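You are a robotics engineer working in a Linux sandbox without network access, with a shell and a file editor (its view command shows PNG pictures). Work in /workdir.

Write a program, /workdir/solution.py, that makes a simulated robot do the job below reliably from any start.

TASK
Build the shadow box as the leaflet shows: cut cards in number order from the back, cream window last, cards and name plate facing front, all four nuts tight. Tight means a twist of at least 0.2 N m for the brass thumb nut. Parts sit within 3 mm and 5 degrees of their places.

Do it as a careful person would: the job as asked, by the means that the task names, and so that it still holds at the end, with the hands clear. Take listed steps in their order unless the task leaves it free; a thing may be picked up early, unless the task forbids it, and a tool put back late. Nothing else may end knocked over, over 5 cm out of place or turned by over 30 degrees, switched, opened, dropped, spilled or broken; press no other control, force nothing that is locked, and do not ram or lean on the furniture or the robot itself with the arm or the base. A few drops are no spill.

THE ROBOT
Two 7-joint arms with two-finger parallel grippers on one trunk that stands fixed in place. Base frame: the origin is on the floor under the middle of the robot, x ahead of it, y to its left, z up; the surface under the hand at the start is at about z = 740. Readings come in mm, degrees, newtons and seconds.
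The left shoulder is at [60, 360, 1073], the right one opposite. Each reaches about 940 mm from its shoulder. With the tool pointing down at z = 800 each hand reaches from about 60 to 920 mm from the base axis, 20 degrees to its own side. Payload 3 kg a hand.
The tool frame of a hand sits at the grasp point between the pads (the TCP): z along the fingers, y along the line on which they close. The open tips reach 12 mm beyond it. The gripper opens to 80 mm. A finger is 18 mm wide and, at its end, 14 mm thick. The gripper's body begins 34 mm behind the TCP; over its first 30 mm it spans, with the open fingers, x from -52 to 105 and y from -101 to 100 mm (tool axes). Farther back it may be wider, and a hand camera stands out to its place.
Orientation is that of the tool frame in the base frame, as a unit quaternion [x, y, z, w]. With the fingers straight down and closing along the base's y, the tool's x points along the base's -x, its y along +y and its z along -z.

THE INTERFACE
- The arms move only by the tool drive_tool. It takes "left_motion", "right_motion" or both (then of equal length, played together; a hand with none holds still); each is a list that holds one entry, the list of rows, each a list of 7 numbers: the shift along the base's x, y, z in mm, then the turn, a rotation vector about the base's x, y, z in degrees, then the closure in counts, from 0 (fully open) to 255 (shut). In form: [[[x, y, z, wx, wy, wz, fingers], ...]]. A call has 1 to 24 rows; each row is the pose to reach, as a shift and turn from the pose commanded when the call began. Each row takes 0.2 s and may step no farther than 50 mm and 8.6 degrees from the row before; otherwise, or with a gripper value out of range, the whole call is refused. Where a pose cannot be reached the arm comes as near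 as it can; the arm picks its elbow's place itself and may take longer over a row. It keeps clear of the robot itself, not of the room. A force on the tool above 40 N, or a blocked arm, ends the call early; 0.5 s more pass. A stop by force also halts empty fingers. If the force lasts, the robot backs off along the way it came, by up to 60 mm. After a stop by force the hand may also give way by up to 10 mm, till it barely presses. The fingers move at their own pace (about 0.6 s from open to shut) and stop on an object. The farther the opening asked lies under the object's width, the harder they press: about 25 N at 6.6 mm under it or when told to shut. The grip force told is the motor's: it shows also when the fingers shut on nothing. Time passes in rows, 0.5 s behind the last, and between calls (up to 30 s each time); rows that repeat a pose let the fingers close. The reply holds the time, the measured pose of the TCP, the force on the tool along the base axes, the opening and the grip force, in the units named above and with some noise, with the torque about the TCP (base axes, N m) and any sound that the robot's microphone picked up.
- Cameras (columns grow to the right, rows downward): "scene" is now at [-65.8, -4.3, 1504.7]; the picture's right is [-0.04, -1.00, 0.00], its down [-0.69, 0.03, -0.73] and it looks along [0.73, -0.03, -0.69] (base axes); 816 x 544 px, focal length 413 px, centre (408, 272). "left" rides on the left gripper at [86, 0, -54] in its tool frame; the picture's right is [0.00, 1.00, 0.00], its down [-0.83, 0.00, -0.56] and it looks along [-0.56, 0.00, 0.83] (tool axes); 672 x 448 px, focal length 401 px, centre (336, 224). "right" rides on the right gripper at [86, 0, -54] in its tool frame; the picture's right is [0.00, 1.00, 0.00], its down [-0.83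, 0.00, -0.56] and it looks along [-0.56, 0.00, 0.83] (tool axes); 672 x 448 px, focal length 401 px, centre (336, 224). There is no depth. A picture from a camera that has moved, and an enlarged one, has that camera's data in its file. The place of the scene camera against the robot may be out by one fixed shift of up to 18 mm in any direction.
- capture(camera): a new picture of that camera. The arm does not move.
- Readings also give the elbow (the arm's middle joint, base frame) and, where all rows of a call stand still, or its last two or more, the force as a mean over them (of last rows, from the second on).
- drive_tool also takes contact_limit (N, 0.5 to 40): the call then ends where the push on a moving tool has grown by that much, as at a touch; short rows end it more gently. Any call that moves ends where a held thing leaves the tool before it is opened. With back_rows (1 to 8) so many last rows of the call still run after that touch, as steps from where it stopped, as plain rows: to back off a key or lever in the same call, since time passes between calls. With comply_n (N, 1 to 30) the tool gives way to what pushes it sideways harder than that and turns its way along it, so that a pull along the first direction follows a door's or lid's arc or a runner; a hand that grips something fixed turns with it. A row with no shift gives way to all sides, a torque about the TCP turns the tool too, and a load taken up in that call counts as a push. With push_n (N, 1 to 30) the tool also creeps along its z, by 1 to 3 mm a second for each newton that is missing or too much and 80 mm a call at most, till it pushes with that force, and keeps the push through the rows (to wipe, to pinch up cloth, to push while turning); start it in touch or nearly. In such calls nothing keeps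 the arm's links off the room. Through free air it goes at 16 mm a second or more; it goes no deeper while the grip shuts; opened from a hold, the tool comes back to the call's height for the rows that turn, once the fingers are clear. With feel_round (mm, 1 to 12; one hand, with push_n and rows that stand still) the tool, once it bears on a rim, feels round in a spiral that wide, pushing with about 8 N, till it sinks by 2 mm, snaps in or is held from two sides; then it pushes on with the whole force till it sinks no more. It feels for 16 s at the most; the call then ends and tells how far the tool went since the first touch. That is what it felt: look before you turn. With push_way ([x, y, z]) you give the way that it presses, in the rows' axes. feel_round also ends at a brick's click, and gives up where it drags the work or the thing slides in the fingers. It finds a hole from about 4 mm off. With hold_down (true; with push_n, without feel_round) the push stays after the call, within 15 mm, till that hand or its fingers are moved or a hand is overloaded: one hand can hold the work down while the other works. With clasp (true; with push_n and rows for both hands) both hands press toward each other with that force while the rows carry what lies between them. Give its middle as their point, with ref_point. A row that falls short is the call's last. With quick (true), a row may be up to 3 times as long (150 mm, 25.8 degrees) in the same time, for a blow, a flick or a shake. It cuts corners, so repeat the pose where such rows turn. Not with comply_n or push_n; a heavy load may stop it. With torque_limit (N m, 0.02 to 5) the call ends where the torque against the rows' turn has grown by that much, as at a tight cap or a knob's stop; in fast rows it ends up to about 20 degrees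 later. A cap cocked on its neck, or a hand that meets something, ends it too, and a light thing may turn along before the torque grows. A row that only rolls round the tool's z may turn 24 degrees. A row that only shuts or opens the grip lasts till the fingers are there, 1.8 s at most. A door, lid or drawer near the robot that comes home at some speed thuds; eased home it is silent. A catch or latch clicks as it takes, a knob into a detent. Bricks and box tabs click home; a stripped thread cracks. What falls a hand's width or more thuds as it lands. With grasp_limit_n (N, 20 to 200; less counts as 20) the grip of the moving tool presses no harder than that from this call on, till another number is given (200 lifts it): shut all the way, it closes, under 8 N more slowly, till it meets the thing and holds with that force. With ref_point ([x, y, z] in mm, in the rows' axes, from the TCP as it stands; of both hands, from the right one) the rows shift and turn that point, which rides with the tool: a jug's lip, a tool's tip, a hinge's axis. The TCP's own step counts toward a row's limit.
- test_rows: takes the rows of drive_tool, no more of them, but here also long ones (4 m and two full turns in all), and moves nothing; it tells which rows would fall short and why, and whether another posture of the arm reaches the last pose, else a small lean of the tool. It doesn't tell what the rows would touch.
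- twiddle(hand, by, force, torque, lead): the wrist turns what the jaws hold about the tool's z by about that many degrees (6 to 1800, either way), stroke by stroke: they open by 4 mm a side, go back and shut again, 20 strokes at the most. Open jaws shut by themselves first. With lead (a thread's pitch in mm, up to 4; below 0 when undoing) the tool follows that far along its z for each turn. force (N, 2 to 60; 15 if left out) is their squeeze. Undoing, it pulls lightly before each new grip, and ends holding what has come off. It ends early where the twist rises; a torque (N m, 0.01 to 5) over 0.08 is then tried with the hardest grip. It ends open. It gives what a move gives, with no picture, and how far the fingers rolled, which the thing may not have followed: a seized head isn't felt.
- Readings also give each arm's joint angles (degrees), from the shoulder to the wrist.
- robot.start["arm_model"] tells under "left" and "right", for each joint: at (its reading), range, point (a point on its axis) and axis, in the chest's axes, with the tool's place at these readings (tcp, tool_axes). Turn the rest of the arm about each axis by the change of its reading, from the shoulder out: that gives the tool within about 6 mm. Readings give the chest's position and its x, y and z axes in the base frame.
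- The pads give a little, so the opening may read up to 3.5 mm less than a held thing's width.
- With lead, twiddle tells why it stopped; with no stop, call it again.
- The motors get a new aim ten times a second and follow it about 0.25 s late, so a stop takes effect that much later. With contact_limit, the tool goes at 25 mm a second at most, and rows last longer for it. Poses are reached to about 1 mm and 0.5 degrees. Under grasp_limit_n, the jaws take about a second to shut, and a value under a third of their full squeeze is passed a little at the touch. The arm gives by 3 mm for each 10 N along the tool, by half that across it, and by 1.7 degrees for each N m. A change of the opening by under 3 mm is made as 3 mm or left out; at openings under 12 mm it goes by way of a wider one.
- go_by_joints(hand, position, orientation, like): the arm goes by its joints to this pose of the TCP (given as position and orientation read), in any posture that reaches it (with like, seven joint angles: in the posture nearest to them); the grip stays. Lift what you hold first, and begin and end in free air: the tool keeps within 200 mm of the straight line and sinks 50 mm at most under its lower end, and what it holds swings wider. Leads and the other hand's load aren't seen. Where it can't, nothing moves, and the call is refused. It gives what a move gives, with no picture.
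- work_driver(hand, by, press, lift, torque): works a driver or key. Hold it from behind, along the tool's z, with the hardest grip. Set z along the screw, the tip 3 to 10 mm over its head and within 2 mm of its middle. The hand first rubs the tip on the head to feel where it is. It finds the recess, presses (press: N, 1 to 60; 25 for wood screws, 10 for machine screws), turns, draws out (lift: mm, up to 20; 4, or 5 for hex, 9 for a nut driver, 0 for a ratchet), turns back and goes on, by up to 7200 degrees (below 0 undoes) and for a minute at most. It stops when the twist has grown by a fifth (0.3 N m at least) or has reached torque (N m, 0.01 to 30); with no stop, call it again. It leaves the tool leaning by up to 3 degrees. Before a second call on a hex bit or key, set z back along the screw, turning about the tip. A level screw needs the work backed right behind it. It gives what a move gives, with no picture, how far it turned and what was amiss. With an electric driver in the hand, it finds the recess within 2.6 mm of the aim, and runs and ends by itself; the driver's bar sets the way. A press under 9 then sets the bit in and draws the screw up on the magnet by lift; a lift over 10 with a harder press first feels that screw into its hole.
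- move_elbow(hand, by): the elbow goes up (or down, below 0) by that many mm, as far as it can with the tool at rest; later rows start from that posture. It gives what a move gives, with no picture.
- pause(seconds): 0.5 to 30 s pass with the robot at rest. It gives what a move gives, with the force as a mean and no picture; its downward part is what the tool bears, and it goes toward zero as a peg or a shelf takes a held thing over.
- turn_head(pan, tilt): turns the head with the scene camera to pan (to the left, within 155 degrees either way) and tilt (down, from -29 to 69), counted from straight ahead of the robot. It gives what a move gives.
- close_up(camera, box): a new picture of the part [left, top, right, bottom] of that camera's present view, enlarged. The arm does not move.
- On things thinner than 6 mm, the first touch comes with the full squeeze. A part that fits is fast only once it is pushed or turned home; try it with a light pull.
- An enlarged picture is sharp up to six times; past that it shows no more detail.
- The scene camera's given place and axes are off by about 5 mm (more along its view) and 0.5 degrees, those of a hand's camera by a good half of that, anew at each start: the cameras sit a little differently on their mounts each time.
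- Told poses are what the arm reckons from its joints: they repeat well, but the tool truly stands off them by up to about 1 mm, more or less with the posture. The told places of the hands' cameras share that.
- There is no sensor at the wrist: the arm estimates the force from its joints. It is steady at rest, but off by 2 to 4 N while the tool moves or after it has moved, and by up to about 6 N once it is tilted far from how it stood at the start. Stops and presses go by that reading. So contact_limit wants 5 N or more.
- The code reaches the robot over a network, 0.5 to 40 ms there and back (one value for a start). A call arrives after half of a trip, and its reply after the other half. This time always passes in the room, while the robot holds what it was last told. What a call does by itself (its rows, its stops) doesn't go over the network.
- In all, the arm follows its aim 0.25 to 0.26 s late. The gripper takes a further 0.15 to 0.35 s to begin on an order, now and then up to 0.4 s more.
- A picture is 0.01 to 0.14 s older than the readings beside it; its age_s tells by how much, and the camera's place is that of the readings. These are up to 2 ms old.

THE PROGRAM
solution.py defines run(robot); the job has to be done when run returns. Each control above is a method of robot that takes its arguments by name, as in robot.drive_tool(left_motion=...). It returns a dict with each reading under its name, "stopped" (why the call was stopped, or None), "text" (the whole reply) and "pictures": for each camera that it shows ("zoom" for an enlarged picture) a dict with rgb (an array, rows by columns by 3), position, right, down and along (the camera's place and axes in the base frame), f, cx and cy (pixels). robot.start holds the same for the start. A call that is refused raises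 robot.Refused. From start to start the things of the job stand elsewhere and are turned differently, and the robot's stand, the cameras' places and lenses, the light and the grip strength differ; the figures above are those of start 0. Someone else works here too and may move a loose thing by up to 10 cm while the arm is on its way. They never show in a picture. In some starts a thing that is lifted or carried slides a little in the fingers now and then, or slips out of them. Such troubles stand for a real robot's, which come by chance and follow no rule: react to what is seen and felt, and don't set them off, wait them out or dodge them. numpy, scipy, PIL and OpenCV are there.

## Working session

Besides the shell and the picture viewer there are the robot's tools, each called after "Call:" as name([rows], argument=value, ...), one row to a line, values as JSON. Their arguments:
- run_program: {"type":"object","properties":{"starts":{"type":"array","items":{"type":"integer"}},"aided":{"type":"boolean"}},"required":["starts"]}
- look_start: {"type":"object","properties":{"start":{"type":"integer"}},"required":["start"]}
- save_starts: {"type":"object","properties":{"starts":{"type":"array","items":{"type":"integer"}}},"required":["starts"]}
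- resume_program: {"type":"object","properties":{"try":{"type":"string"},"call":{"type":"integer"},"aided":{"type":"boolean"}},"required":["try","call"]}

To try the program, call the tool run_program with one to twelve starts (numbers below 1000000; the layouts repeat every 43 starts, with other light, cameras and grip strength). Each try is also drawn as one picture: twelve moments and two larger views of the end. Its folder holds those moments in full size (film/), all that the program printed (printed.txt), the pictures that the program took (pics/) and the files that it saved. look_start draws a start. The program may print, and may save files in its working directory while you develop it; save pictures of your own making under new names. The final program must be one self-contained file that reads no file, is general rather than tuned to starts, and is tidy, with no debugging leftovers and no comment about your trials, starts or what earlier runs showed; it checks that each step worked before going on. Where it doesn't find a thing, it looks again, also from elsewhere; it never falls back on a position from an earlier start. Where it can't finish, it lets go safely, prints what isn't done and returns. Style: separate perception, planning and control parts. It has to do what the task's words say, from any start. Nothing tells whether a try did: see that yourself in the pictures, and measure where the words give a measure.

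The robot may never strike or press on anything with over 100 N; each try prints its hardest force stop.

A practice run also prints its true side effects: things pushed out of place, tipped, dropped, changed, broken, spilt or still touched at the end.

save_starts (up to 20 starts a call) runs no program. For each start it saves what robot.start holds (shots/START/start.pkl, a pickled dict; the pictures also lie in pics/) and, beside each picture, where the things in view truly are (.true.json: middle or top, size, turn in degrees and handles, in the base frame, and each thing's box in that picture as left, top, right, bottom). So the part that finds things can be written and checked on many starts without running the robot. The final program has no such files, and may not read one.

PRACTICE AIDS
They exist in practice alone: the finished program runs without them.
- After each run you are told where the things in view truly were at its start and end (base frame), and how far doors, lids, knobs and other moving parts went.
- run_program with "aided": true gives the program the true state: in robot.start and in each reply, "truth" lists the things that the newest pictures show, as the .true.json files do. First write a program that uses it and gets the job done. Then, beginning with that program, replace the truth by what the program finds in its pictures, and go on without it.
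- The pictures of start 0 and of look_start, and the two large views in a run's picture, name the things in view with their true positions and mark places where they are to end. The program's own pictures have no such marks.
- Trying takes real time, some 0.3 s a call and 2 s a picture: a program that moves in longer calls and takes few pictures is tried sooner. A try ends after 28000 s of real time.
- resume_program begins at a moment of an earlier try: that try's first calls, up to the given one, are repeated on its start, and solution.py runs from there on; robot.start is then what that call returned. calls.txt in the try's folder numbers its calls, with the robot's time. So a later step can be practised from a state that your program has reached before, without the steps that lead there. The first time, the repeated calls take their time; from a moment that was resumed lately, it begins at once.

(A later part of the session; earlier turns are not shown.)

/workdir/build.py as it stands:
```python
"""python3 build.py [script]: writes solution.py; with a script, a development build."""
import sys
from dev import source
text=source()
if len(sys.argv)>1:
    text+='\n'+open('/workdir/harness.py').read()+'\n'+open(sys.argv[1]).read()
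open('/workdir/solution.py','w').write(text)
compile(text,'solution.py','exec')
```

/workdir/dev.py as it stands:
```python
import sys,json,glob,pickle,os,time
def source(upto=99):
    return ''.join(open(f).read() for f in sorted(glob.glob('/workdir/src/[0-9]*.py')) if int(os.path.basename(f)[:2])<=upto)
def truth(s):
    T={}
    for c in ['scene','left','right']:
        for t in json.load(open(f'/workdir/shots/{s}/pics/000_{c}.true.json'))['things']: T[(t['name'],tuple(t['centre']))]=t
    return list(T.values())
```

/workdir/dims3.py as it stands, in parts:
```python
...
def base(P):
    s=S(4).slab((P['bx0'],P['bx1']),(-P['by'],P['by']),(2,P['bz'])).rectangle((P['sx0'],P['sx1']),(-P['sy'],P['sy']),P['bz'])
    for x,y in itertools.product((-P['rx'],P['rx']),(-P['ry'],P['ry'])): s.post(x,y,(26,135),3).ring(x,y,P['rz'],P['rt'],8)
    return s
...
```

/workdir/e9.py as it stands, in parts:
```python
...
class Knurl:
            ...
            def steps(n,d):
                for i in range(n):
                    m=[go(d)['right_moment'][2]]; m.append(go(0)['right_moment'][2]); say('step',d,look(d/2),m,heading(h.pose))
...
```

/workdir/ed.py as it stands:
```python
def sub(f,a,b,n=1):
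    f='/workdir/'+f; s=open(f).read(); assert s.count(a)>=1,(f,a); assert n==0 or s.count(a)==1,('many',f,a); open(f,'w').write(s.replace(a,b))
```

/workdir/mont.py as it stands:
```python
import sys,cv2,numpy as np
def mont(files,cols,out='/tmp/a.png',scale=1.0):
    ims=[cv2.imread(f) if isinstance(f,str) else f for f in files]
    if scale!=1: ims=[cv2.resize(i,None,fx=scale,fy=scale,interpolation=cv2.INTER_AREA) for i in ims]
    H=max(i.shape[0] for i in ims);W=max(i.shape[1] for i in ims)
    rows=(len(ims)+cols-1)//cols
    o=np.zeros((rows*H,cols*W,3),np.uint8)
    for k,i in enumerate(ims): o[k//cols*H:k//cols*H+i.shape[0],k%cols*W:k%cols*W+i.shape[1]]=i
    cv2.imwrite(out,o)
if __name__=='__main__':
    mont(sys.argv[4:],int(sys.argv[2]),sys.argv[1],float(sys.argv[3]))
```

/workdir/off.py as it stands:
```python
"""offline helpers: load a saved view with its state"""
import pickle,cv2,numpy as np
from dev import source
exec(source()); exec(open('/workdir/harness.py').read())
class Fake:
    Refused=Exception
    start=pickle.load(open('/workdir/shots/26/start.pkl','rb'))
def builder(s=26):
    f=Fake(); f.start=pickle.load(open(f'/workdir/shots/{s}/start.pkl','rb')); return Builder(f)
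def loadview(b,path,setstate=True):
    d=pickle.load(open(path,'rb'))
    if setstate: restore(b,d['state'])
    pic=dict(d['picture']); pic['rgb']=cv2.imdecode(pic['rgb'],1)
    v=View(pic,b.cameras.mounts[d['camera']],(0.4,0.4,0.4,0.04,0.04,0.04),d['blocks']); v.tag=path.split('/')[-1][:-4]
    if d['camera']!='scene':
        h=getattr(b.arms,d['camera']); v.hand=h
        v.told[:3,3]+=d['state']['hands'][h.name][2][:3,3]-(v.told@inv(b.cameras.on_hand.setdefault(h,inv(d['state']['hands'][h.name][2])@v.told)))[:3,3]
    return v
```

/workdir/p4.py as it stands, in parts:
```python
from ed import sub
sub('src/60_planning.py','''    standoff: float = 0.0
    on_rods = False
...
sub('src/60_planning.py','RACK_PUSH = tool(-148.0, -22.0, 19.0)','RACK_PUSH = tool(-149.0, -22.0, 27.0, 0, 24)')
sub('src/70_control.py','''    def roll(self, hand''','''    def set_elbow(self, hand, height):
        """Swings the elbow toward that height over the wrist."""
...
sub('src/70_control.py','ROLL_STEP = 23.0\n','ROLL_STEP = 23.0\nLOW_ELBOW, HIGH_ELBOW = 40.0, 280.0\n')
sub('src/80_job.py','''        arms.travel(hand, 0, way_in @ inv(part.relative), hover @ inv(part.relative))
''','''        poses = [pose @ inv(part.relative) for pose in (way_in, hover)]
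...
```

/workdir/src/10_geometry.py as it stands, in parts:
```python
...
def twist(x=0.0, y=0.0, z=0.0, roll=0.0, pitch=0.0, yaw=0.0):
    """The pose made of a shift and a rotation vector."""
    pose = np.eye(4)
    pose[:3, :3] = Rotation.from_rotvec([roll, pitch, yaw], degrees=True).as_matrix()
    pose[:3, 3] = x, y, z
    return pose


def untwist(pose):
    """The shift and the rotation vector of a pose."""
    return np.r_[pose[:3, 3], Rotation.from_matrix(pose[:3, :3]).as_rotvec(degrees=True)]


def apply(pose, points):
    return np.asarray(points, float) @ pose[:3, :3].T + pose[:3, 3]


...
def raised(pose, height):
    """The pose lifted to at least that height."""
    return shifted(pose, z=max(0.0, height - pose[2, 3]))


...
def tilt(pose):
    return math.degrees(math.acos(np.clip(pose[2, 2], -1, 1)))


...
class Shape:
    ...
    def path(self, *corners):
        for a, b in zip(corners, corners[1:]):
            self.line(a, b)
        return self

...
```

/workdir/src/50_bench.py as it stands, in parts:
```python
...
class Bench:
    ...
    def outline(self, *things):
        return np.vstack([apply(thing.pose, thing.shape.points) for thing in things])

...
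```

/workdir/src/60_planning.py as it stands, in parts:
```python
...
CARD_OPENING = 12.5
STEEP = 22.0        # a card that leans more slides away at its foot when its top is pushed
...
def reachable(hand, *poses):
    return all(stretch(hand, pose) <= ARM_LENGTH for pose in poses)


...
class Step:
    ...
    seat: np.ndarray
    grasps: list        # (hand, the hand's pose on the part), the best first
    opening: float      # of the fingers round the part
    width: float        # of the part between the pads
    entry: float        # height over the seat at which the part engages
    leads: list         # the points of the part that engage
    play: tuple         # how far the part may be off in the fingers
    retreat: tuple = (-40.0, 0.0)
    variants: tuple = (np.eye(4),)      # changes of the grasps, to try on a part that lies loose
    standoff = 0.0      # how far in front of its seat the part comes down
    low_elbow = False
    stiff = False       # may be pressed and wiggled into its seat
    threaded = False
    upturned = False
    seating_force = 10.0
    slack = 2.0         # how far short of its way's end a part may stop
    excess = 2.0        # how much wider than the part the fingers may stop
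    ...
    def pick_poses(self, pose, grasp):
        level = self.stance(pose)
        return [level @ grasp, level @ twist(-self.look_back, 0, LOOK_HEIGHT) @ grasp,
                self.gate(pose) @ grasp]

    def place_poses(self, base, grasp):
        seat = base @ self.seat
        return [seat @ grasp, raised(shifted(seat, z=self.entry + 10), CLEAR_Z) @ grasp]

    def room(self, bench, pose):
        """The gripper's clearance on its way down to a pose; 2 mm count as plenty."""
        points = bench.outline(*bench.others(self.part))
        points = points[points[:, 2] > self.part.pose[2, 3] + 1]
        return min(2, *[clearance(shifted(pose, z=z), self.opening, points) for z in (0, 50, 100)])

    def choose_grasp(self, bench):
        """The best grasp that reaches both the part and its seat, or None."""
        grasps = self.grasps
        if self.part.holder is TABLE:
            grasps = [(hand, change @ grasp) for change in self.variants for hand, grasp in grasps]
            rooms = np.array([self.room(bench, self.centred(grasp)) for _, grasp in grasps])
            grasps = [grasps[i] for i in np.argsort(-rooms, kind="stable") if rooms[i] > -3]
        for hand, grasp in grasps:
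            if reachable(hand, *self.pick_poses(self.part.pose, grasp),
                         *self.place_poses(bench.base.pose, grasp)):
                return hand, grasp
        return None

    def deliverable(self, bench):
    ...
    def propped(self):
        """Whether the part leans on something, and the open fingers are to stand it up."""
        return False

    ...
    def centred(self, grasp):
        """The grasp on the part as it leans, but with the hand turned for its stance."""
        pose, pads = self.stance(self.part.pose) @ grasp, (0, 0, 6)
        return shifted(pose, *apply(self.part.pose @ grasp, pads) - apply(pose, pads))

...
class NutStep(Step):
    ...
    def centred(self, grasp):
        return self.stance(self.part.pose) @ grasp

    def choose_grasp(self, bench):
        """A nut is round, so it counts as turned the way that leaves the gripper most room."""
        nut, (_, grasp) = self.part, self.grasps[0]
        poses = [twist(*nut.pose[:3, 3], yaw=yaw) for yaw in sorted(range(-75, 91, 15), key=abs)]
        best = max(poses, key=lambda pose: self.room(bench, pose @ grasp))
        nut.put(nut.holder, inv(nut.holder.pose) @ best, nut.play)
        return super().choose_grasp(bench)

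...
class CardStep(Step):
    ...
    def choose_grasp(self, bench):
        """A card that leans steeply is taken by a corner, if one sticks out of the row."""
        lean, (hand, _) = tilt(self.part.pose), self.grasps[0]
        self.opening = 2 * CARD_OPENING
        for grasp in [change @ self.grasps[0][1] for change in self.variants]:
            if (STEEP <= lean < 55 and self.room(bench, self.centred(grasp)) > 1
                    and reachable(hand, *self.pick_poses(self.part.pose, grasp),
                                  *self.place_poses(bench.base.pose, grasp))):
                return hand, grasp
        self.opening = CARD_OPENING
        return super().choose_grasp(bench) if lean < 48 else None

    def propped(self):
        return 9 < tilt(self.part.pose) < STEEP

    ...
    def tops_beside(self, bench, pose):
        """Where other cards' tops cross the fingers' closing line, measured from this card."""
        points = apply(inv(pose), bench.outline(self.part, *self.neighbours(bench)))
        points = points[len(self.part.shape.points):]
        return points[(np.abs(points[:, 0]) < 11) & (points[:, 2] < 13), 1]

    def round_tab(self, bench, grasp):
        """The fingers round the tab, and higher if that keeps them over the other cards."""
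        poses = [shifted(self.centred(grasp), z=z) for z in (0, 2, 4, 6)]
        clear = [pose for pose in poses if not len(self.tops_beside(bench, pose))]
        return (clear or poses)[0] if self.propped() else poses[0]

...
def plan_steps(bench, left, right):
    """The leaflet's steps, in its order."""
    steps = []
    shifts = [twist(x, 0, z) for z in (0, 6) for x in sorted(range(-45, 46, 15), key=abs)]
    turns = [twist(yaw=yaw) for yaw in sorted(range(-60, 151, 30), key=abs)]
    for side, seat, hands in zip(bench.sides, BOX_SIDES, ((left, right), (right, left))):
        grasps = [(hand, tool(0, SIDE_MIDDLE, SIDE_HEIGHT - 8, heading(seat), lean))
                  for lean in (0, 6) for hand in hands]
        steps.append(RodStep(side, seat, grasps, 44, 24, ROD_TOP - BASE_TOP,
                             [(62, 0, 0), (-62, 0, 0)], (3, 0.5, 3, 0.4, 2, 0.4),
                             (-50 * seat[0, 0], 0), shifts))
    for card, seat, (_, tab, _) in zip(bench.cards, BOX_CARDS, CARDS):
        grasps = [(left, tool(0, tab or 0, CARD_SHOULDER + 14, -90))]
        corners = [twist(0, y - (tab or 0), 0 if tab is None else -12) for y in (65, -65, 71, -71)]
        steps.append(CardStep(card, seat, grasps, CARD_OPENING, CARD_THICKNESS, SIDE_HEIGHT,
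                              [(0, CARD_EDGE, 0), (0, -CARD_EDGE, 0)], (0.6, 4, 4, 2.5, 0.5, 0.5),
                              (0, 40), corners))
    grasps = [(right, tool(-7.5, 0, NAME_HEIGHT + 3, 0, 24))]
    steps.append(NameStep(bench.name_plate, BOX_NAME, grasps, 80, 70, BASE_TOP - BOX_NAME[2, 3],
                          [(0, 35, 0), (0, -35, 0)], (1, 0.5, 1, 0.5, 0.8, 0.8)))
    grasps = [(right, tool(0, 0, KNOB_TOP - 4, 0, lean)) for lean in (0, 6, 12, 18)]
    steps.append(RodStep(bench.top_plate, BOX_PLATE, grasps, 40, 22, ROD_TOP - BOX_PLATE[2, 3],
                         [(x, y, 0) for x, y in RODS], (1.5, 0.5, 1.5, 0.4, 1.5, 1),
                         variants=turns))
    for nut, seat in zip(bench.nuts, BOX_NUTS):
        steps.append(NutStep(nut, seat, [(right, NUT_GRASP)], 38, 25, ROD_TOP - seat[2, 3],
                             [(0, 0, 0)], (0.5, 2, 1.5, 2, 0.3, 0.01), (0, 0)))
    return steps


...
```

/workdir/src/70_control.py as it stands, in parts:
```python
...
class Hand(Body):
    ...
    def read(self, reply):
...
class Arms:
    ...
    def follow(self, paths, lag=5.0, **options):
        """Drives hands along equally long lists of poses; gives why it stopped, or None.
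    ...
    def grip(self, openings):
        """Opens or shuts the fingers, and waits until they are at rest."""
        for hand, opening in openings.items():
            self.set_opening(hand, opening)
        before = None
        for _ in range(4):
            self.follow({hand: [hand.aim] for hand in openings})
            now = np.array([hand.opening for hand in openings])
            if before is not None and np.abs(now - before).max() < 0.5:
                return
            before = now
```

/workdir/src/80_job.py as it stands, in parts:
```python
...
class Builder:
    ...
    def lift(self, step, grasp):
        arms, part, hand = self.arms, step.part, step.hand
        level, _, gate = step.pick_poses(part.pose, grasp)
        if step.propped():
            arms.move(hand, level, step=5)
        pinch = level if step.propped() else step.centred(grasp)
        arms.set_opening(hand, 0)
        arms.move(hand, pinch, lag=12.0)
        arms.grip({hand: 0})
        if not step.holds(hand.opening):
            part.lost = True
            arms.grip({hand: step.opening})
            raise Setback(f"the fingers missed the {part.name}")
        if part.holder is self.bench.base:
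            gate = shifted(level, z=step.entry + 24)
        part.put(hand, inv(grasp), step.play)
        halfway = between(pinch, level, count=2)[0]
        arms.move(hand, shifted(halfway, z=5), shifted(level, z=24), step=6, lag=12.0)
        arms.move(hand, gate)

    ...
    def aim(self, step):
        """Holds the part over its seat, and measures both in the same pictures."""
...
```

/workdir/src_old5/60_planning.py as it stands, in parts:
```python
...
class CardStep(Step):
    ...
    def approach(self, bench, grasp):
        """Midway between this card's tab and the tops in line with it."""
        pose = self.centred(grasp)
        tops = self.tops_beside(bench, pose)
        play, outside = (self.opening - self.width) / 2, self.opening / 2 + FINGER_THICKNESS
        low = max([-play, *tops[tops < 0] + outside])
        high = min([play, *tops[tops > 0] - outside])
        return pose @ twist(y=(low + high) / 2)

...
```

```bash
cd /workdir && cat > t_n2.py <<'E'
from off import *
b=builder(3); v=loadview(b,'runs/069_start3/v/0416_left.pkl'); st=b.steps[8]; bench=b.bench
print(untwist(st.part.pose),[ (c.name,untwist(c.pose)) for c in bench.cards if 'green' in c.name])
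st.opening=25
for ch in st.variants:
    g=ch@st.grasps[0][1]; p=st.centred(g); print(g[:3,3],p[:3,3],st.room(bench,p))
    green=bench.cards[9]; l=apply(inv(p),bench.outline(green)); i=np.argsort(norm(l,axis=1))[:3]; print(l[i])
print(st.choose_grasp(bench))
E
python3 t_n2.py; grep -v "^       " runs/069_start3/printed.txt | cut -c1-190 | sed -n 8,14p; python3 mont.py /tmp/m.png 2 0.9 runs/069_start3/o/0415_scene_m.jpg runs/069_start3/o/0416_left_m.jpg
```

```text
[585.84 204.66 766.64   0.93  28.8   -2.72] [('green card 10', array([629.4 , 187.18, 751.87,   0.04,   3.27,  -2.65]))]
[  0.   65.  100.5] [634.53 266.98 855.7 ] 2
[[-3.91  3.46  5.47]
 [-2.91  3.4   6.48]
 [-3.9   4.95  5.55]]
[  0.  -65.  100.5] [628.09 137.14 855.19] 2
[[ 0.1   3.86  4.91]
 [-1.9   3.87  4.9 ]
 [ 2.1   3.85  4.92]]
[  0.   71.  100.5] [634.82 272.97 855.72] 2
[[-8.91  3.4   6.48]
 [-9.91  3.46  5.47]
 [-8.91  4.89  6.56]]
[  0.  -71.  100.5] [627.79 131.14 855.17] 2
[[ 0.1   3.88  4.88]
 [-1.9   3.89  4.87]
 [ 2.1   3.87  4.89]]
(<off.Hand object at 0x7f40f6f7c2f0>, array([[ -0. ,   1. ,   0. ,   0. ],
       [  1. ,   0. ,  -0. ,  65. ],
       [ -0. ,   0. ,  -1. , 100.5],
       [  0. ,   0. ,   0. ,   1. ]]))
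[416 t=620] track rack () ['0415_scene', '0416_left'] 0.92 [701.97 183.76  -2.72] moved [-0.1  -0.07  0.02] 0.8s
[416 t=620] measure ['0415_scene', '0416_left'] sway [ 0.06  0.17 -0.29] [ 0.19 -0.49  0.59]
[418 t=625] STOPPED drive_tool stopped in row 5 (left hand): the force on the tool changed by as much as was asked; the commanded pose now li [617.7, 268.6, 862.0] [380.0, -499.9, 1000.5]
[419 t=626] STOPPED drive_tool stopped in row 2 (left hand): the force on the tool changed by as much as was asked; the commanded pose now li [617.1, 268.2, 861.9] [379.9, -500.0, 1000.5]
[419 t=626] feel limit 8 left 6.3 force [ 1.  -1.6  0.1] at [617.1 268.2 861.9]
Trying again: the fingers met something at the red card 7.
[419 t=626] SETBACK the fingers met something at the red card 7
```

View /tmp/m.png

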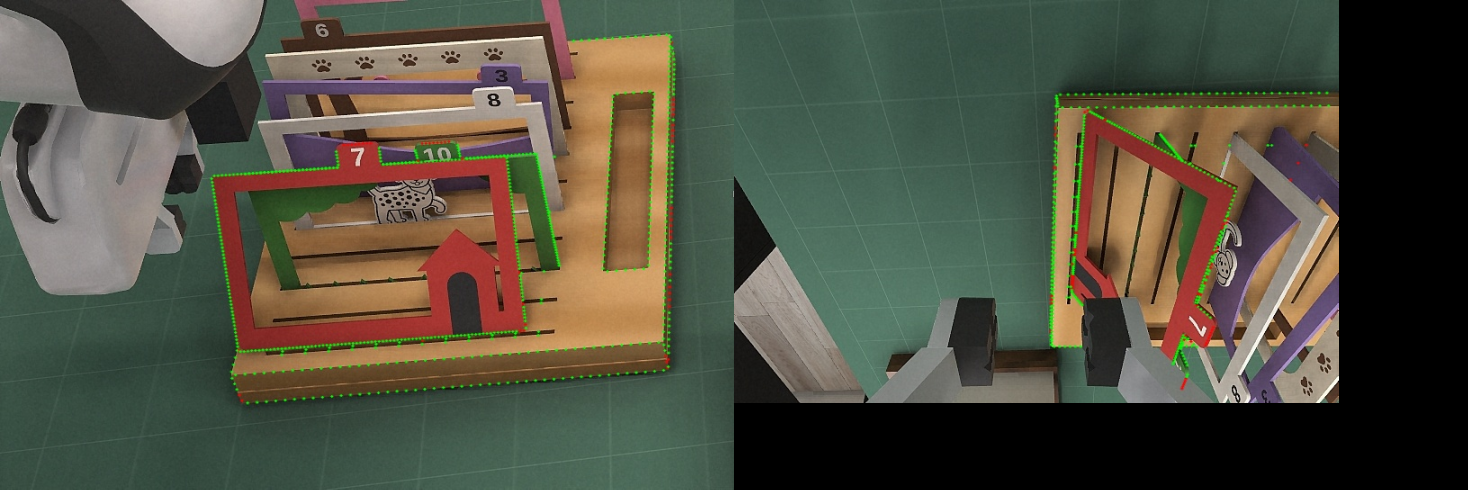

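```bash
cd /workdir && cat > ed1.py <<'E'
from ed import sub
sub('src/60_planning.py','''            if (STEEP <= lean < 55 and self.room(bench, self.centred(grasp)) > 1
                    and reachable''','''            pose = self.centred(grasp)
            if (STEEP <= lean < 55 and not len(self.tops_beside(bench, pose))
                    and self.room(bench, pose) > 1
                    and reachable''')
sub('src/60_planning.py','''        corners = [twist(0, y - (tab or 0), 0 if tab is None else -12) for y in (65, -65, 71, -71)]
''','''        corners = [twist(0, side * y - (tab or 0), 0 if tab is None else -12)
                   for y in (65, 70, 75) for side in (1, -1)]
''')
sub('src/60_planning.py','''        return (clear or poses)[0] if self.propped() else poses[0]''','''        return (clear or poses)[0] if tilt(self.part.pose) > 9 else poses[0]''')
sub('src/80_job.py','''        pinch = level if step.propped() else step.centred(grasp)
''','''        pinch = level if step.propped() else raised(step.centred(grasp), hand.aim[2, 3])
''')
E
python3 ed1.py; cat >> e16.py <<'E'
if os.path.exists('/workdir/nocorner'):
    _ps=plan_steps
    def plan_steps(*a):
        steps=_ps(*a)
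        for s in steps[2:13]: s.variants=()
        return steps
E
rm -f nocorner; python3 build.py e16.py
```

```text
(no output)
```

Call:
resume_program(try="055_start3", call=398)

```text
start 3: the program ran to its end; ended at 651 s after 41 calls; force stops 0; side effects: none; picture: runs/070_start3/film.png
truly, at the start (base frame, mm): shadow box base middle [760.0, -83.0, 814.0], turned -89.0 degrees; grooved side middle [765.0, 72.0, 808.0], turned 90.0 degrees; grooved side middle [765.0, -469.0, 814.0], turned -90.0 degrees; blue cut card middle [837.0, 187.0, 807.0], turned -90.0 degrees; yellow cut card middle [672.0, 187.0, 807.0], turned -90.0 degrees; purple cut card middle [767.0, 187.0, 807.0], turned -90.0 degrees; teal cut card middle [885.0, 187.0, 807.0], turned -90.0 degrees; beige cut card middle [720.0, 187.0, 807.0], turned -90.0 degrees; brown cut card middle [814.0, 187.0, 807.0], turned -90.0 degrees; red cut card middle [649.0, 187.0, 807.0], turned -90.0 degrees; white cut card middle [743.0, 187.0, 807.0], turned -90.0 degrees; pink cut card middle [861.0, 187.0, 807.0], turned -90.0 degrees; green cut card middle [696.0, 187.0, 808.0], turned -90.0 degrees; cream window card middle [790.0, 187.0, 808.0], turned -90.0 degrees; clear top plate middle [813.0, -338.0, 784.0], turned -90.0 degrees; brass name plate middle [660.0, -338.0, 769.0], turned -90.0 degrees
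truly, at the end (base frame, mm): shadow box base middle [479.0, -89.0, 814.0], turned -90.0 degrees; grooved side middle [488.0, -6.0, 818.0], turned 90.0 degrees; grooved side middle [487.0, -174.0, 818.0], turned -90.0 degrees; blue cut card middle [543.0, -91.0, 817.0], turned -90.0 degrees; yellow cut card middle [531.0, -89.0, 817.0], turned -90.0 degrees; purple cut card middle [697.0, 185.0, 814.0], turned -92.0 degrees; teal cut card middle [509.0, -90.0, 817.0], turned -90.0 degrees; beige cut card middle [498.0, -90.0, 817.0], turned -90.0 degrees; brown cut card middle [748.0, 182.0, 808.0], turned -93.0 degrees; red cut card middle [477.0, -89.0, 817.0], turned -91.0 degrees; white cut card middle [677.0, 185.0, 807.0], turned -93.0 degrees; green cut card middle [633.0, 187.0, 807.0], turned -93.0 degrees; cream window card middle [721.0, 183.0, 807.0], turned -93.0 degrees; clear top plate middle [813.0, -338.0, 784.0], turned -90.0 degrees; brass name plate middle [660.0, -338.0, 769.0], turned -90.0 degrees; brass thumb nut middle [709.0, -272.0, 764.0], turned -90.0 degrees
    0.68  30.15  -3.04] support 0.65 best 0.90 -> 0.90
[416 t=620] track rack () ['0415_scene', '0416_left'] 0.93 [702.1  183.73  -2.74] moved [0.04 0.02 0.02] 0.1s
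[416 t=620] measure ['0415_scene', '0416_left'] sway [-0.22  0.44 -0.33] [-0.31 -0.04  0.23]
       red card 7 0.91 [ 0.47 -0.13 -0.01 -0.06 -0.78  0.06]
       rack 0.93 [-0.6  -0.06  0.    0.    0.   -0.02]
       green card 10 0.9 [-0.01 -0.15 -0.05  0.03 -0.7   0.03]
[418 t=624] feel limit 8 left 0.4 force [ 1.6 -2.5 -1.4] at [635.2 277.2 855. ]
[418 t=624] LIFT [585.44 204.56 766.21   0.69  29.21  -2.94] grasp [  0.   75.  100.5] 25.0
[420 t=626] LAG [-0.7   1.53 -7.6   0.15 -0.26  0.02] [ 0.3 -1.2 12.4] 3.5
[421 t=626] LAG [-0.7   1.53 -7.6   0.24 -0.18  0.02] [ 0.1 -1.1 12.7] 3.5
[422 t=627] grip [(3.5, 30.5)]
[423 t=630] LAG [ 0.36 -1.17  7.21  0.    0.24  0.02] [ 2.7 -1.4 -0.3] 1.4
[424 t=632] LAG [ 1.22 -1.58  7.3  -0.08  0.08 -0.02] [ 1.4 -1.2 -1.5] 1.4
Trying again: the left hand fell short.
[424 t=632] SETBACK the left hand fell short
[430 t=636] track base () ['0429_scene', '0430_left'] 0.82 [487.02 -89.15  -0.11] moved [-0.25  0.05 -0.01] 0.8s
[430 t=636] measure ['0429_scene', '0430_left'] sway [-0.11  0.17  0.17] [-0.09  0.09 -0.04]
       red card 7 0.94 [ 0.24 -1.18  2.79 -0.8  -0.16 -0.06]
       base 0.97 [-0.16  0.16  0.    0.    0.    0.03]
       left side 0.97 [ 0.98  0.24  0.03  0.03 -0.02  0.09]
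       right side 0.98 [ 0.13 -0.2  -0.09 -0.05 -0.   -0.08]
[432 t=642] feel limit 7 left -0.5 force [-0.5 -1.3 -0.7] at [476.  -13.6 956.3]
[433 t=646] STOPPED drive_tool stopped in row 17 (left hand): the force on the tool changed by as much as was asked; the commanded pose now l [476.2, -14.3, 886.1] [379.8, -499.9, 1000.5]
[434 t=647] STOPPED drive_tool stopped in row 3 (left hand): the force on the tool changed by as much as was asked; the commanded pose now li [476.0, -14.1, 886.1] [379.8, -499.8, 1000.6]
[434 t=647] feel limit 10.0 left 25.3 force [ 0.  -0.8  0.6] at [476.  -14.1 886.1]
[439 t=650] track base () ['0438_scene', '0439_left'] 0.86 [486.51 -88.34  -0.19] moved [-0.35  0.65 -0.1 ] 0.8s
[439 t=650] measure ['0438_scene', '0439_left'] sway [-0.25  0.11 -0.03] [-0.42 -0.14  0.13]
       red card 7 0.94 [ 0.28  0.14 -0.6   0.01  0.39 -0.3 ]
       base 0.95 [ 0.29 -0.47  0.    0.    0.    0.09]
       left side 0.97 [ 0.08 -0.01 -0.07  0.01  0.01 -0.06]
       right side 0.99 [-0.51  0.36  0.08 -0.05 -0.01  0.08]
[439 t=650] MARK install8
[439 t=650] RESULT ok
```

```bash
cd /workdir && touch nocorner
```

```text
(no output)
```

Call:
resume_program(try="055_start3", call=398)

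```text
start 3: the program ran to its end; ended at 649 s after 40 calls; force stops 0; side effects: none; picture: runs/071_start3/film.png
truly, at the start (base frame, mm): shadow box base middle [760.0, -83.0, 814.0], turned -89.0 degrees; grooved side middle [765.0, 72.0, 808.0], turned 90.0 degrees; grooved side middle [765.0, -469.0, 814.0], turned -90.0 degrees; blue cut card middle [837.0, 187.0, 807.0], turned -90.0 degrees; yellow cut card middle [672.0, 187.0, 807.0], turned -90.0 degrees; purple cut card middle [767.0, 187.0, 807.0], turned -90.0 degrees; teal cut card middle [885.0, 187.0, 807.0], turned -90.0 degrees; beige cut card middle [720.0, 187.0, 807.0], turned -90.0 degrees; brown cut card middle [814.0, 187.0, 807.0], turned -90.0 degrees; red cut card middle [649.0, 187.0, 807.0], turned -90.0 degrees; white cut card middle [743.0, 187.0, 807.0], turned -90.0 degrees; pink cut card middle [861.0, 187.0, 807.0], turned -90.0 degrees; green cut card middle [696.0, 187.0, 808.0], turned -90.0 degrees; cream window card middle [790.0, 187.0, 808.0], turned -90.0 degrees; clear top plate middle [813.0, -338.0, 784.0], turned -90.0 degrees; brass name plate middle [660.0, -338.0, 769.0], turned -90.0 degrees
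truly, at the end (base frame, mm): shadow box base middle [479.0, -89.0, 814.0], turned -90.0 degrees; grooved side middle [488.0, -6.0, 818.0], turned 90.0 degrees; grooved side middle [487.0, -174.0, 818.0], turned -90.0 degrees; blue cut card middle [542.0, -91.0, 817.0], turned -90.0 degrees; yellow cut card middle [531.0, -89.0, 817.0], turned -90.0 degrees; purple cut card middle [698.0, 185.0, 814.0], turned -92.0 degrees; teal cut card middle [509.0, -90.0, 817.0], turned -90.0 degrees; beige cut card middle [498.0, -90.0, 817.0], turned -90.0 degrees; brown cut card middle [748.0, 182.0, 808.0], turned -93.0 degrees; red cut card middle [477.0, -90.0, 817.0], turned -90.0 degrees; white cut card middle [677.0, 185.0, 807.0], turned -93.0 degrees; pink cut card middle [792.0, 179.0, 807.0], turned -93.0 degrees; green cut card middle [633.0, 187.0, 807.0], turned -93.0 degrees; cream window card middle [721.0, 183.0, 807.0], turned -93.0 degrees; clear top plate middle [813.0, -338.0, 784.0], turned -90.0 degrees; brass name plate middle [660.0, -338.0, 769.0], turned -90.0 degrees
15]
[413 t=599] _adopt red card 7 rack [585.76 204.75 766.23   0.73  29.51  -3.1 ] support 0.93 best 0.00 -> 0.93
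[413 t=599] _adopt red card 7 rack [585.46 204.31 771.4    0.59  31.21  -2.73] support 0.62 best 0.93 -> 0.93
[413 t=599] _adopt red card 7 rack [593.75 204.59 773.43   1.06  25.08  -3.09] support 0.54 best 0.93 -> 0.93
[413 t=599] _adopt red card 7 rack [584.54 204.78 764.87   0.72  29.92  -3.05] support 0.71 best 0.93 -> 0.93
[416 t=619] track rack () ['0415_scene', '0416_left'] 0.91 [702.06 183.27  -2.75] moved [-0.   -0.53 -0.02] 0.5s
[416 t=619] measure ['0415_scene', '0416_left'] sway [-0.2   0.36 -0.13] [0.09 0.16 0.44]
       red card 7 0.94 [-0.16  0.16  0.07 -0.03 -0.38  0.12]
       rack 0.91 [-0.27  0.31  0.    0.    0.   -0.  ]
       green card 10 0.83 [ 0.05  0.26  0.14  0.03 -0.22 -0.14]
[418 t=624] feel limit 8 left -0.2 force [-0.5 -2.  -0.8] at [637.4 202.  865.2]
[418 t=624] LIFT [585.64 204.43 766.37   0.72  29.14  -2.99] grasp [  0.    0.  112.5] 12.5
[420 t=625] LAG [-0.35  0.59 -6.71  0.25  0.29  0.2 ] [-2.9 -1.3 13. ] 4.1
[421 t=626] LAG [-0.35  0.59 -6.71  0.33  0.21  0.2 ] [-3.  -1.4 13.1] 4.1
[422 t=626] grip [(4.1, 30.5)]
[423 t=630] LAG [ 0.43 -0.67  6.87 -0.49 -0.25  0.04] [ 1.8 -1.1 -1.3] 1.2
[424 t=631] LAG [ 0.47 -1.11  6.8  -0.58 -0.39  0.01] [ 1.  -1.2  0.1] 1.2
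Trying again: the left hand fell short.
[424 t=631] SETBACK the left hand fell short
[430 t=636] track base () ['0429_scene', '0430_left'] 0.87 [487.18 -89.45  -0.12] moved [-0.24 -0.28 -0.05] 0.7s
[430 t=636] measure ['0429_scene', '0430_left'] sway [ 0.01 -0.01  0.51] [ 0.03 -0.14  0.12]
       red card 7 0.74 [-0.84  0.67  1.04  0.19  0.63  0.1 ]
       base 0.96 [0.1  0.2  0.   0.   0.   0.03]
       left side 0.99 [0.79 0.34 0.34 0.05 0.05 0.11]
       right side 0.98 [-0.06 -0.21 -0.08 -0.03 -0.03 -0.08]
[432 t=641] feel limit 7 left -0.7 force [-0.5 -1.7 -1.9] at [475.8 -90.  968.8]
[433 t=646] feel limit 10.0 left -0.2 force [ 0.2 -0.7  0.5] at [475.9 -90.4 873.3]
[438 t=649] track base () ['0437_scene', '0438_left'] 0.83 [487.53 -89.14  -0.04] moved [0.25 0.11 0.04] 0.9s
[438 t=649] measure ['0437_scene', '0438_left'] sway [-0.05  0.05  0.17] [-0.07 -0.13  0.11]
       red card 7 0.96 [ 0.26 -0.01 -0.61 -0.03  0.07 -0.05]
       base 0.97 [-0.4   0.06  0.    0.    0.   -0.03]
       left side 0.99 [-0.2   0.05 -0.47  0.02 -0.04 -0.09]
       right side 0.95 [-0.17 -0.17 -0.07 -0.05  0.03 -0.07]
[438 t=649] MARK install8
[438 t=649] RESULT ok
```

```bash
cd /workdir; for d in 070 071; do grep -hE "LIFT|grip|LAG|SETBACK|RESULT|feel" runs/${d}_*/printed.txt | cut -c1-150; done
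```

```text
[418 t=624] feel limit 8 left 0.4 force [ 1.6 -2.5 -1.4] at [635.2 277.2 855. ]
[418 t=624] LIFT [585.44 204.56 766.21   0.69  29.21  -2.94] grasp [  0.   75.  100.5] 25.0
[420 t=626] LAG [-0.7   1.53 -7.6   0.15 -0.26  0.02] [ 0.3 -1.2 12.4] 3.5
[421 t=626] LAG [-0.7   1.53 -7.6   0.24 -0.18  0.02] [ 0.1 -1.1 12.7] 3.5
[422 t=627] grip [(3.5, 30.5)]
[423 t=630] LAG [ 0.36 -1.17  7.21  0.    0.24  0.02] [ 2.7 -1.4 -0.3] 1.4
[424 t=632] LAG [ 1.22 -1.58  7.3  -0.08  0.08 -0.02] [ 1.4 -1.2 -1.5] 1.4
[424 t=632] SETBACK the left hand fell short
[432 t=642] feel limit 7 left -0.5 force [-0.5 -1.3 -0.7] at [476.  -13.6 956.3]
[434 t=647] feel limit 10.0 left 25.3 force [ 0.  -0.8  0.6] at [476.  -14.1 886.1]
[439 t=650] RESULT ok
[418 t=624] feel limit 8 left -0.2 force [-0.5 -2.  -0.8] at [637.4 202.  865.2]
[418 t=624] LIFT [585.64 204.43 766.37   0.72  29.14  -2.99] grasp [  0.    0.  112.5] 12.5
[420 t=625] LAG [-0.35  0.59 -6.71  0.25  0.29  0.2 ] [-2.9 -1.3 13. ] 4.1
[421 t=626] LAG [-0.35  0.59 -6.71  0.33  0.21  0.2 ] [-3.  -1.4 13.1] 4.1
[422 t=626] grip [(4.1, 30.5)]
[423 t=630] LAG [ 0.43 -0.67  6.87 -0.49 -0.25  0.04] [ 1.8 -1.1 -1.3] 1.2
[424 t=631] LAG [ 0.47 -1.11  6.8  -0.58 -0.39  0.01] [ 1.  -1.2  0.1] 1.2
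[424 t=631] SETBACK the left hand fell short
[432 t=641] feel limit 7 left -0.7 force [-0.5 -1.7 -1.9] at [475.8 -90.  968.8]
[433 t=646] feel limit 10.0 left -0.2 force [ 0.2 -0.7  0.5] at [475.9 -90.4 873.3]
[438 t=649] RESULT ok
```

```bash
cd /workdir && rm -f nocorner && cat > ed1.py <<'E'
from ed import sub
sub('src/70_control.py','''            self.follow({hand: [hand.aim] for hand in openings})''','''            self.follow({hand: [hand.aim] for hand in openings}, lag=15.0)''')
s=open('src/60_planning.py').read()
a=s.index('        lean, (hand, _) = tilt'); b=s.index('        self.opening = CARD_OPENING\n')
s=s[:a]+'''        (hand, on_tab), lean = self.grasps[0], tilt(self.part.pose)
        self.opening = 2 * CARD_OPENING
        for grasp in [change @ on_tab for change in self.variants if STEEP <= lean < 55]:
            pose = self.centred(grasp)
            free = not len(self.tops_beside(bench, pose)) and self.room(bench, pose) > 1
            if free and self.within_reach(bench, hand, grasp):
                return hand, grasp
'''+s[b:]
open('src/60_planning.py','w').write(s)
sub('src/60_planning.py','''        for hand, grasp in grasps:
            if reachable(hand, *self.pick_poses(self.part.pose, grasp),
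                         *self.place_poses(bench.base.pose, grasp)):
                return hand, grasp
        return None
''','''        return next((choice for choice in grasps if self.within_reach(bench, *choice)), None)
''')
sub('src/60_planning.py','''    def choose_grasp(self, bench):
        """The best grasp that reaches''','''    def within_reach(self, bench, hand, grasp):
        return reachable(hand, *self.pick_poses(self.part.pose, grasp),
                         *self.place_poses(bench.base.pose, grasp))

    def choose_grasp(self, bench):
        """The best grasp that reaches''')
sub('src/60_planning.py','''to try on a part that lies loose''','''to try on a part that has slipped''')
E
python3 ed1.py; python3 build.py; python3 lint.py | head -3; python3 lint.py -u | head; awk 'length>100' solution.py; grep -nE "open\(|pickle|truth|import os|trial|run [0-9]|start [0-9]" solution.py; diff -u src_old6/60_planning.py src/60_planning.py | grep '^[+-]' ; cp -r src src_old8; cp solution.py final_a.py; md5sum solution.py
```

```text
undefined: set()
unused local between whole
unused local search tangents
unused local search line
unused local fit reach
unused local widened size
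unused local merit turns
unused local identify_cards rack
unused local identify_cards seat
unused local load fixture
unused local others part
--- src_old6/60_planning.py	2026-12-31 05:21:23.742778814 +0000
+++ src/60_planning.py	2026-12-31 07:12:06.846201444 +0000
+CARD_OPENING = 12.5
+STEEP = 22.0        # a card that leans more slides away at its foot when its top is pushed
-    variants: tuple = (np.eye(4),)      # changes of the grasps, to try on a part that lies loose
+    variants: tuple = (np.eye(4),)      # changes of the grasps, to try on a part that has slipped
+    upturned = False
+    def within_reach(self, bench, hand, grasp):
+        return reachable(hand, *self.pick_poses(self.part.pose, grasp),
+                         *self.place_poses(bench.base.pose, grasp))
+
-        for hand, grasp in grasps:
-            if reachable(hand, *self.pick_poses(self.part.pose, grasp),
-                         *self.place_poses(bench.base.pose, grasp)):
-                return hand, grasp
-        return None
+        return next((choice for choice in grasps if self.within_reach(bench, *choice)), None)
+    def stance(self, pose):
+        """An upturned nut has no hub under it that leaves room for the fingertips."""
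+        return shifted(super().stance(pose), z=2.5 * self.upturned)
+
+    def centred(self, grasp):
+        return self.stance(self.part.pose) @ grasp
+
-    slack = 25.0
-    excess = 5.0
+    slack = 40.0
+    excess = 8.0
-        return super().choose_grasp(bench) if tilt(self.part.pose) < 48 else None
+        """A card that leans steeply is taken by a corner, if one sticks out of the row."""
+        (hand, on_tab), lean = self.grasps[0], tilt(self.part.pose)
+        self.opening = 2 * CARD_OPENING
+        for grasp in [change @ on_tab for change in self.variants if STEEP <= lean < 55]:
+            pose = self.centred(grasp)
+            free = not len(self.tops_beside(bench, pose)) and self.room(bench, pose) > 1
+            if free and self.within_reach(bench, hand, grasp):
+                return hand, grasp
+        self.opening = CARD_OPENING
+        return super().choose_grasp(bench) if lean < 48 else None
-        """A card that leans more would slide away at its foot."""
-        return 9 < tilt(self.part.pose) < 22
+        return 9 < tilt(self.part.pose) < STEEP
-        return points[(np.abs(points[:, 0]) < 12) & (points[:, 2] < 13), 1]
+        return points[(np.abs(points[:, 0]) < 11) & (points[:, 2] < 13), 1]
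-        return (clear or poses)[0] if self.propped() else poses[0]
+        return (clear or poses)[0] if tilt(self.part.pose) > 9 else poses[0]
-        if abs(nearest) - self.width / 2 - FINGER_THICKNESS >= room:
+        if (abs(nearest) - self.width / 2 - FINGER_THICKNESS >= room
+                or tilt(self.part.pose) >= STEEP):
-        steps.append(CardStep(card, seat, grasps, 12.5, CARD_THICKNESS, SIDE_HEIGHT,
+        corners = [twist(0, side * y - (tab or 0), 0 if tab is None else -12)
+                   for y in (65, 70, 75) for side in (1, -1)]
+        steps.append(CardStep(card, seat, grasps, CARD_OPENING, CARD_THICKNESS, SIDE_HEIGHT,
-                              (0, 40)))
+                              (0, 40), corners))
-        grasps = [(right, tool(0, 0, NUT_HEIGHT + 2.5, 90))]
-        steps.append(NutStep(nut, seat, grasps, 38, 25, ROD_TOP - seat[2, 3], [(0, 0, 0)],
-                             (0.5, 2, 1.5, 2, 0.3, 0.01), (0, 0)))
+        steps.append(NutStep(nut, seat, [(right, NUT_GRASP)], 38, 25, ROD_TOP - seat[2, 3],
+                             [(0, 0, 0)], (0.5, 2, 1.5, 2, 0.3, 0.01), (0, 0)))
+# Tip to tip and crosswise, the right hand gives a nut to the left, which turns it over.
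+GIVE = twist(450.0, -8.5, 1060.0, roll=90) @ tool(yaw=90)
+TAKE = twist(450.0, 8.5, 1060.0, roll=-90) @ tool()
+NUT_GRASP = tool(0, 0, NUT_HEIGHT + 2.5, 90)
+NUT_REST = twist(0.0, 52.0, PLATE_THICKNESS)
+
+
6cd4379ecaaa12756702cd96d90b3b83  solution.py
```

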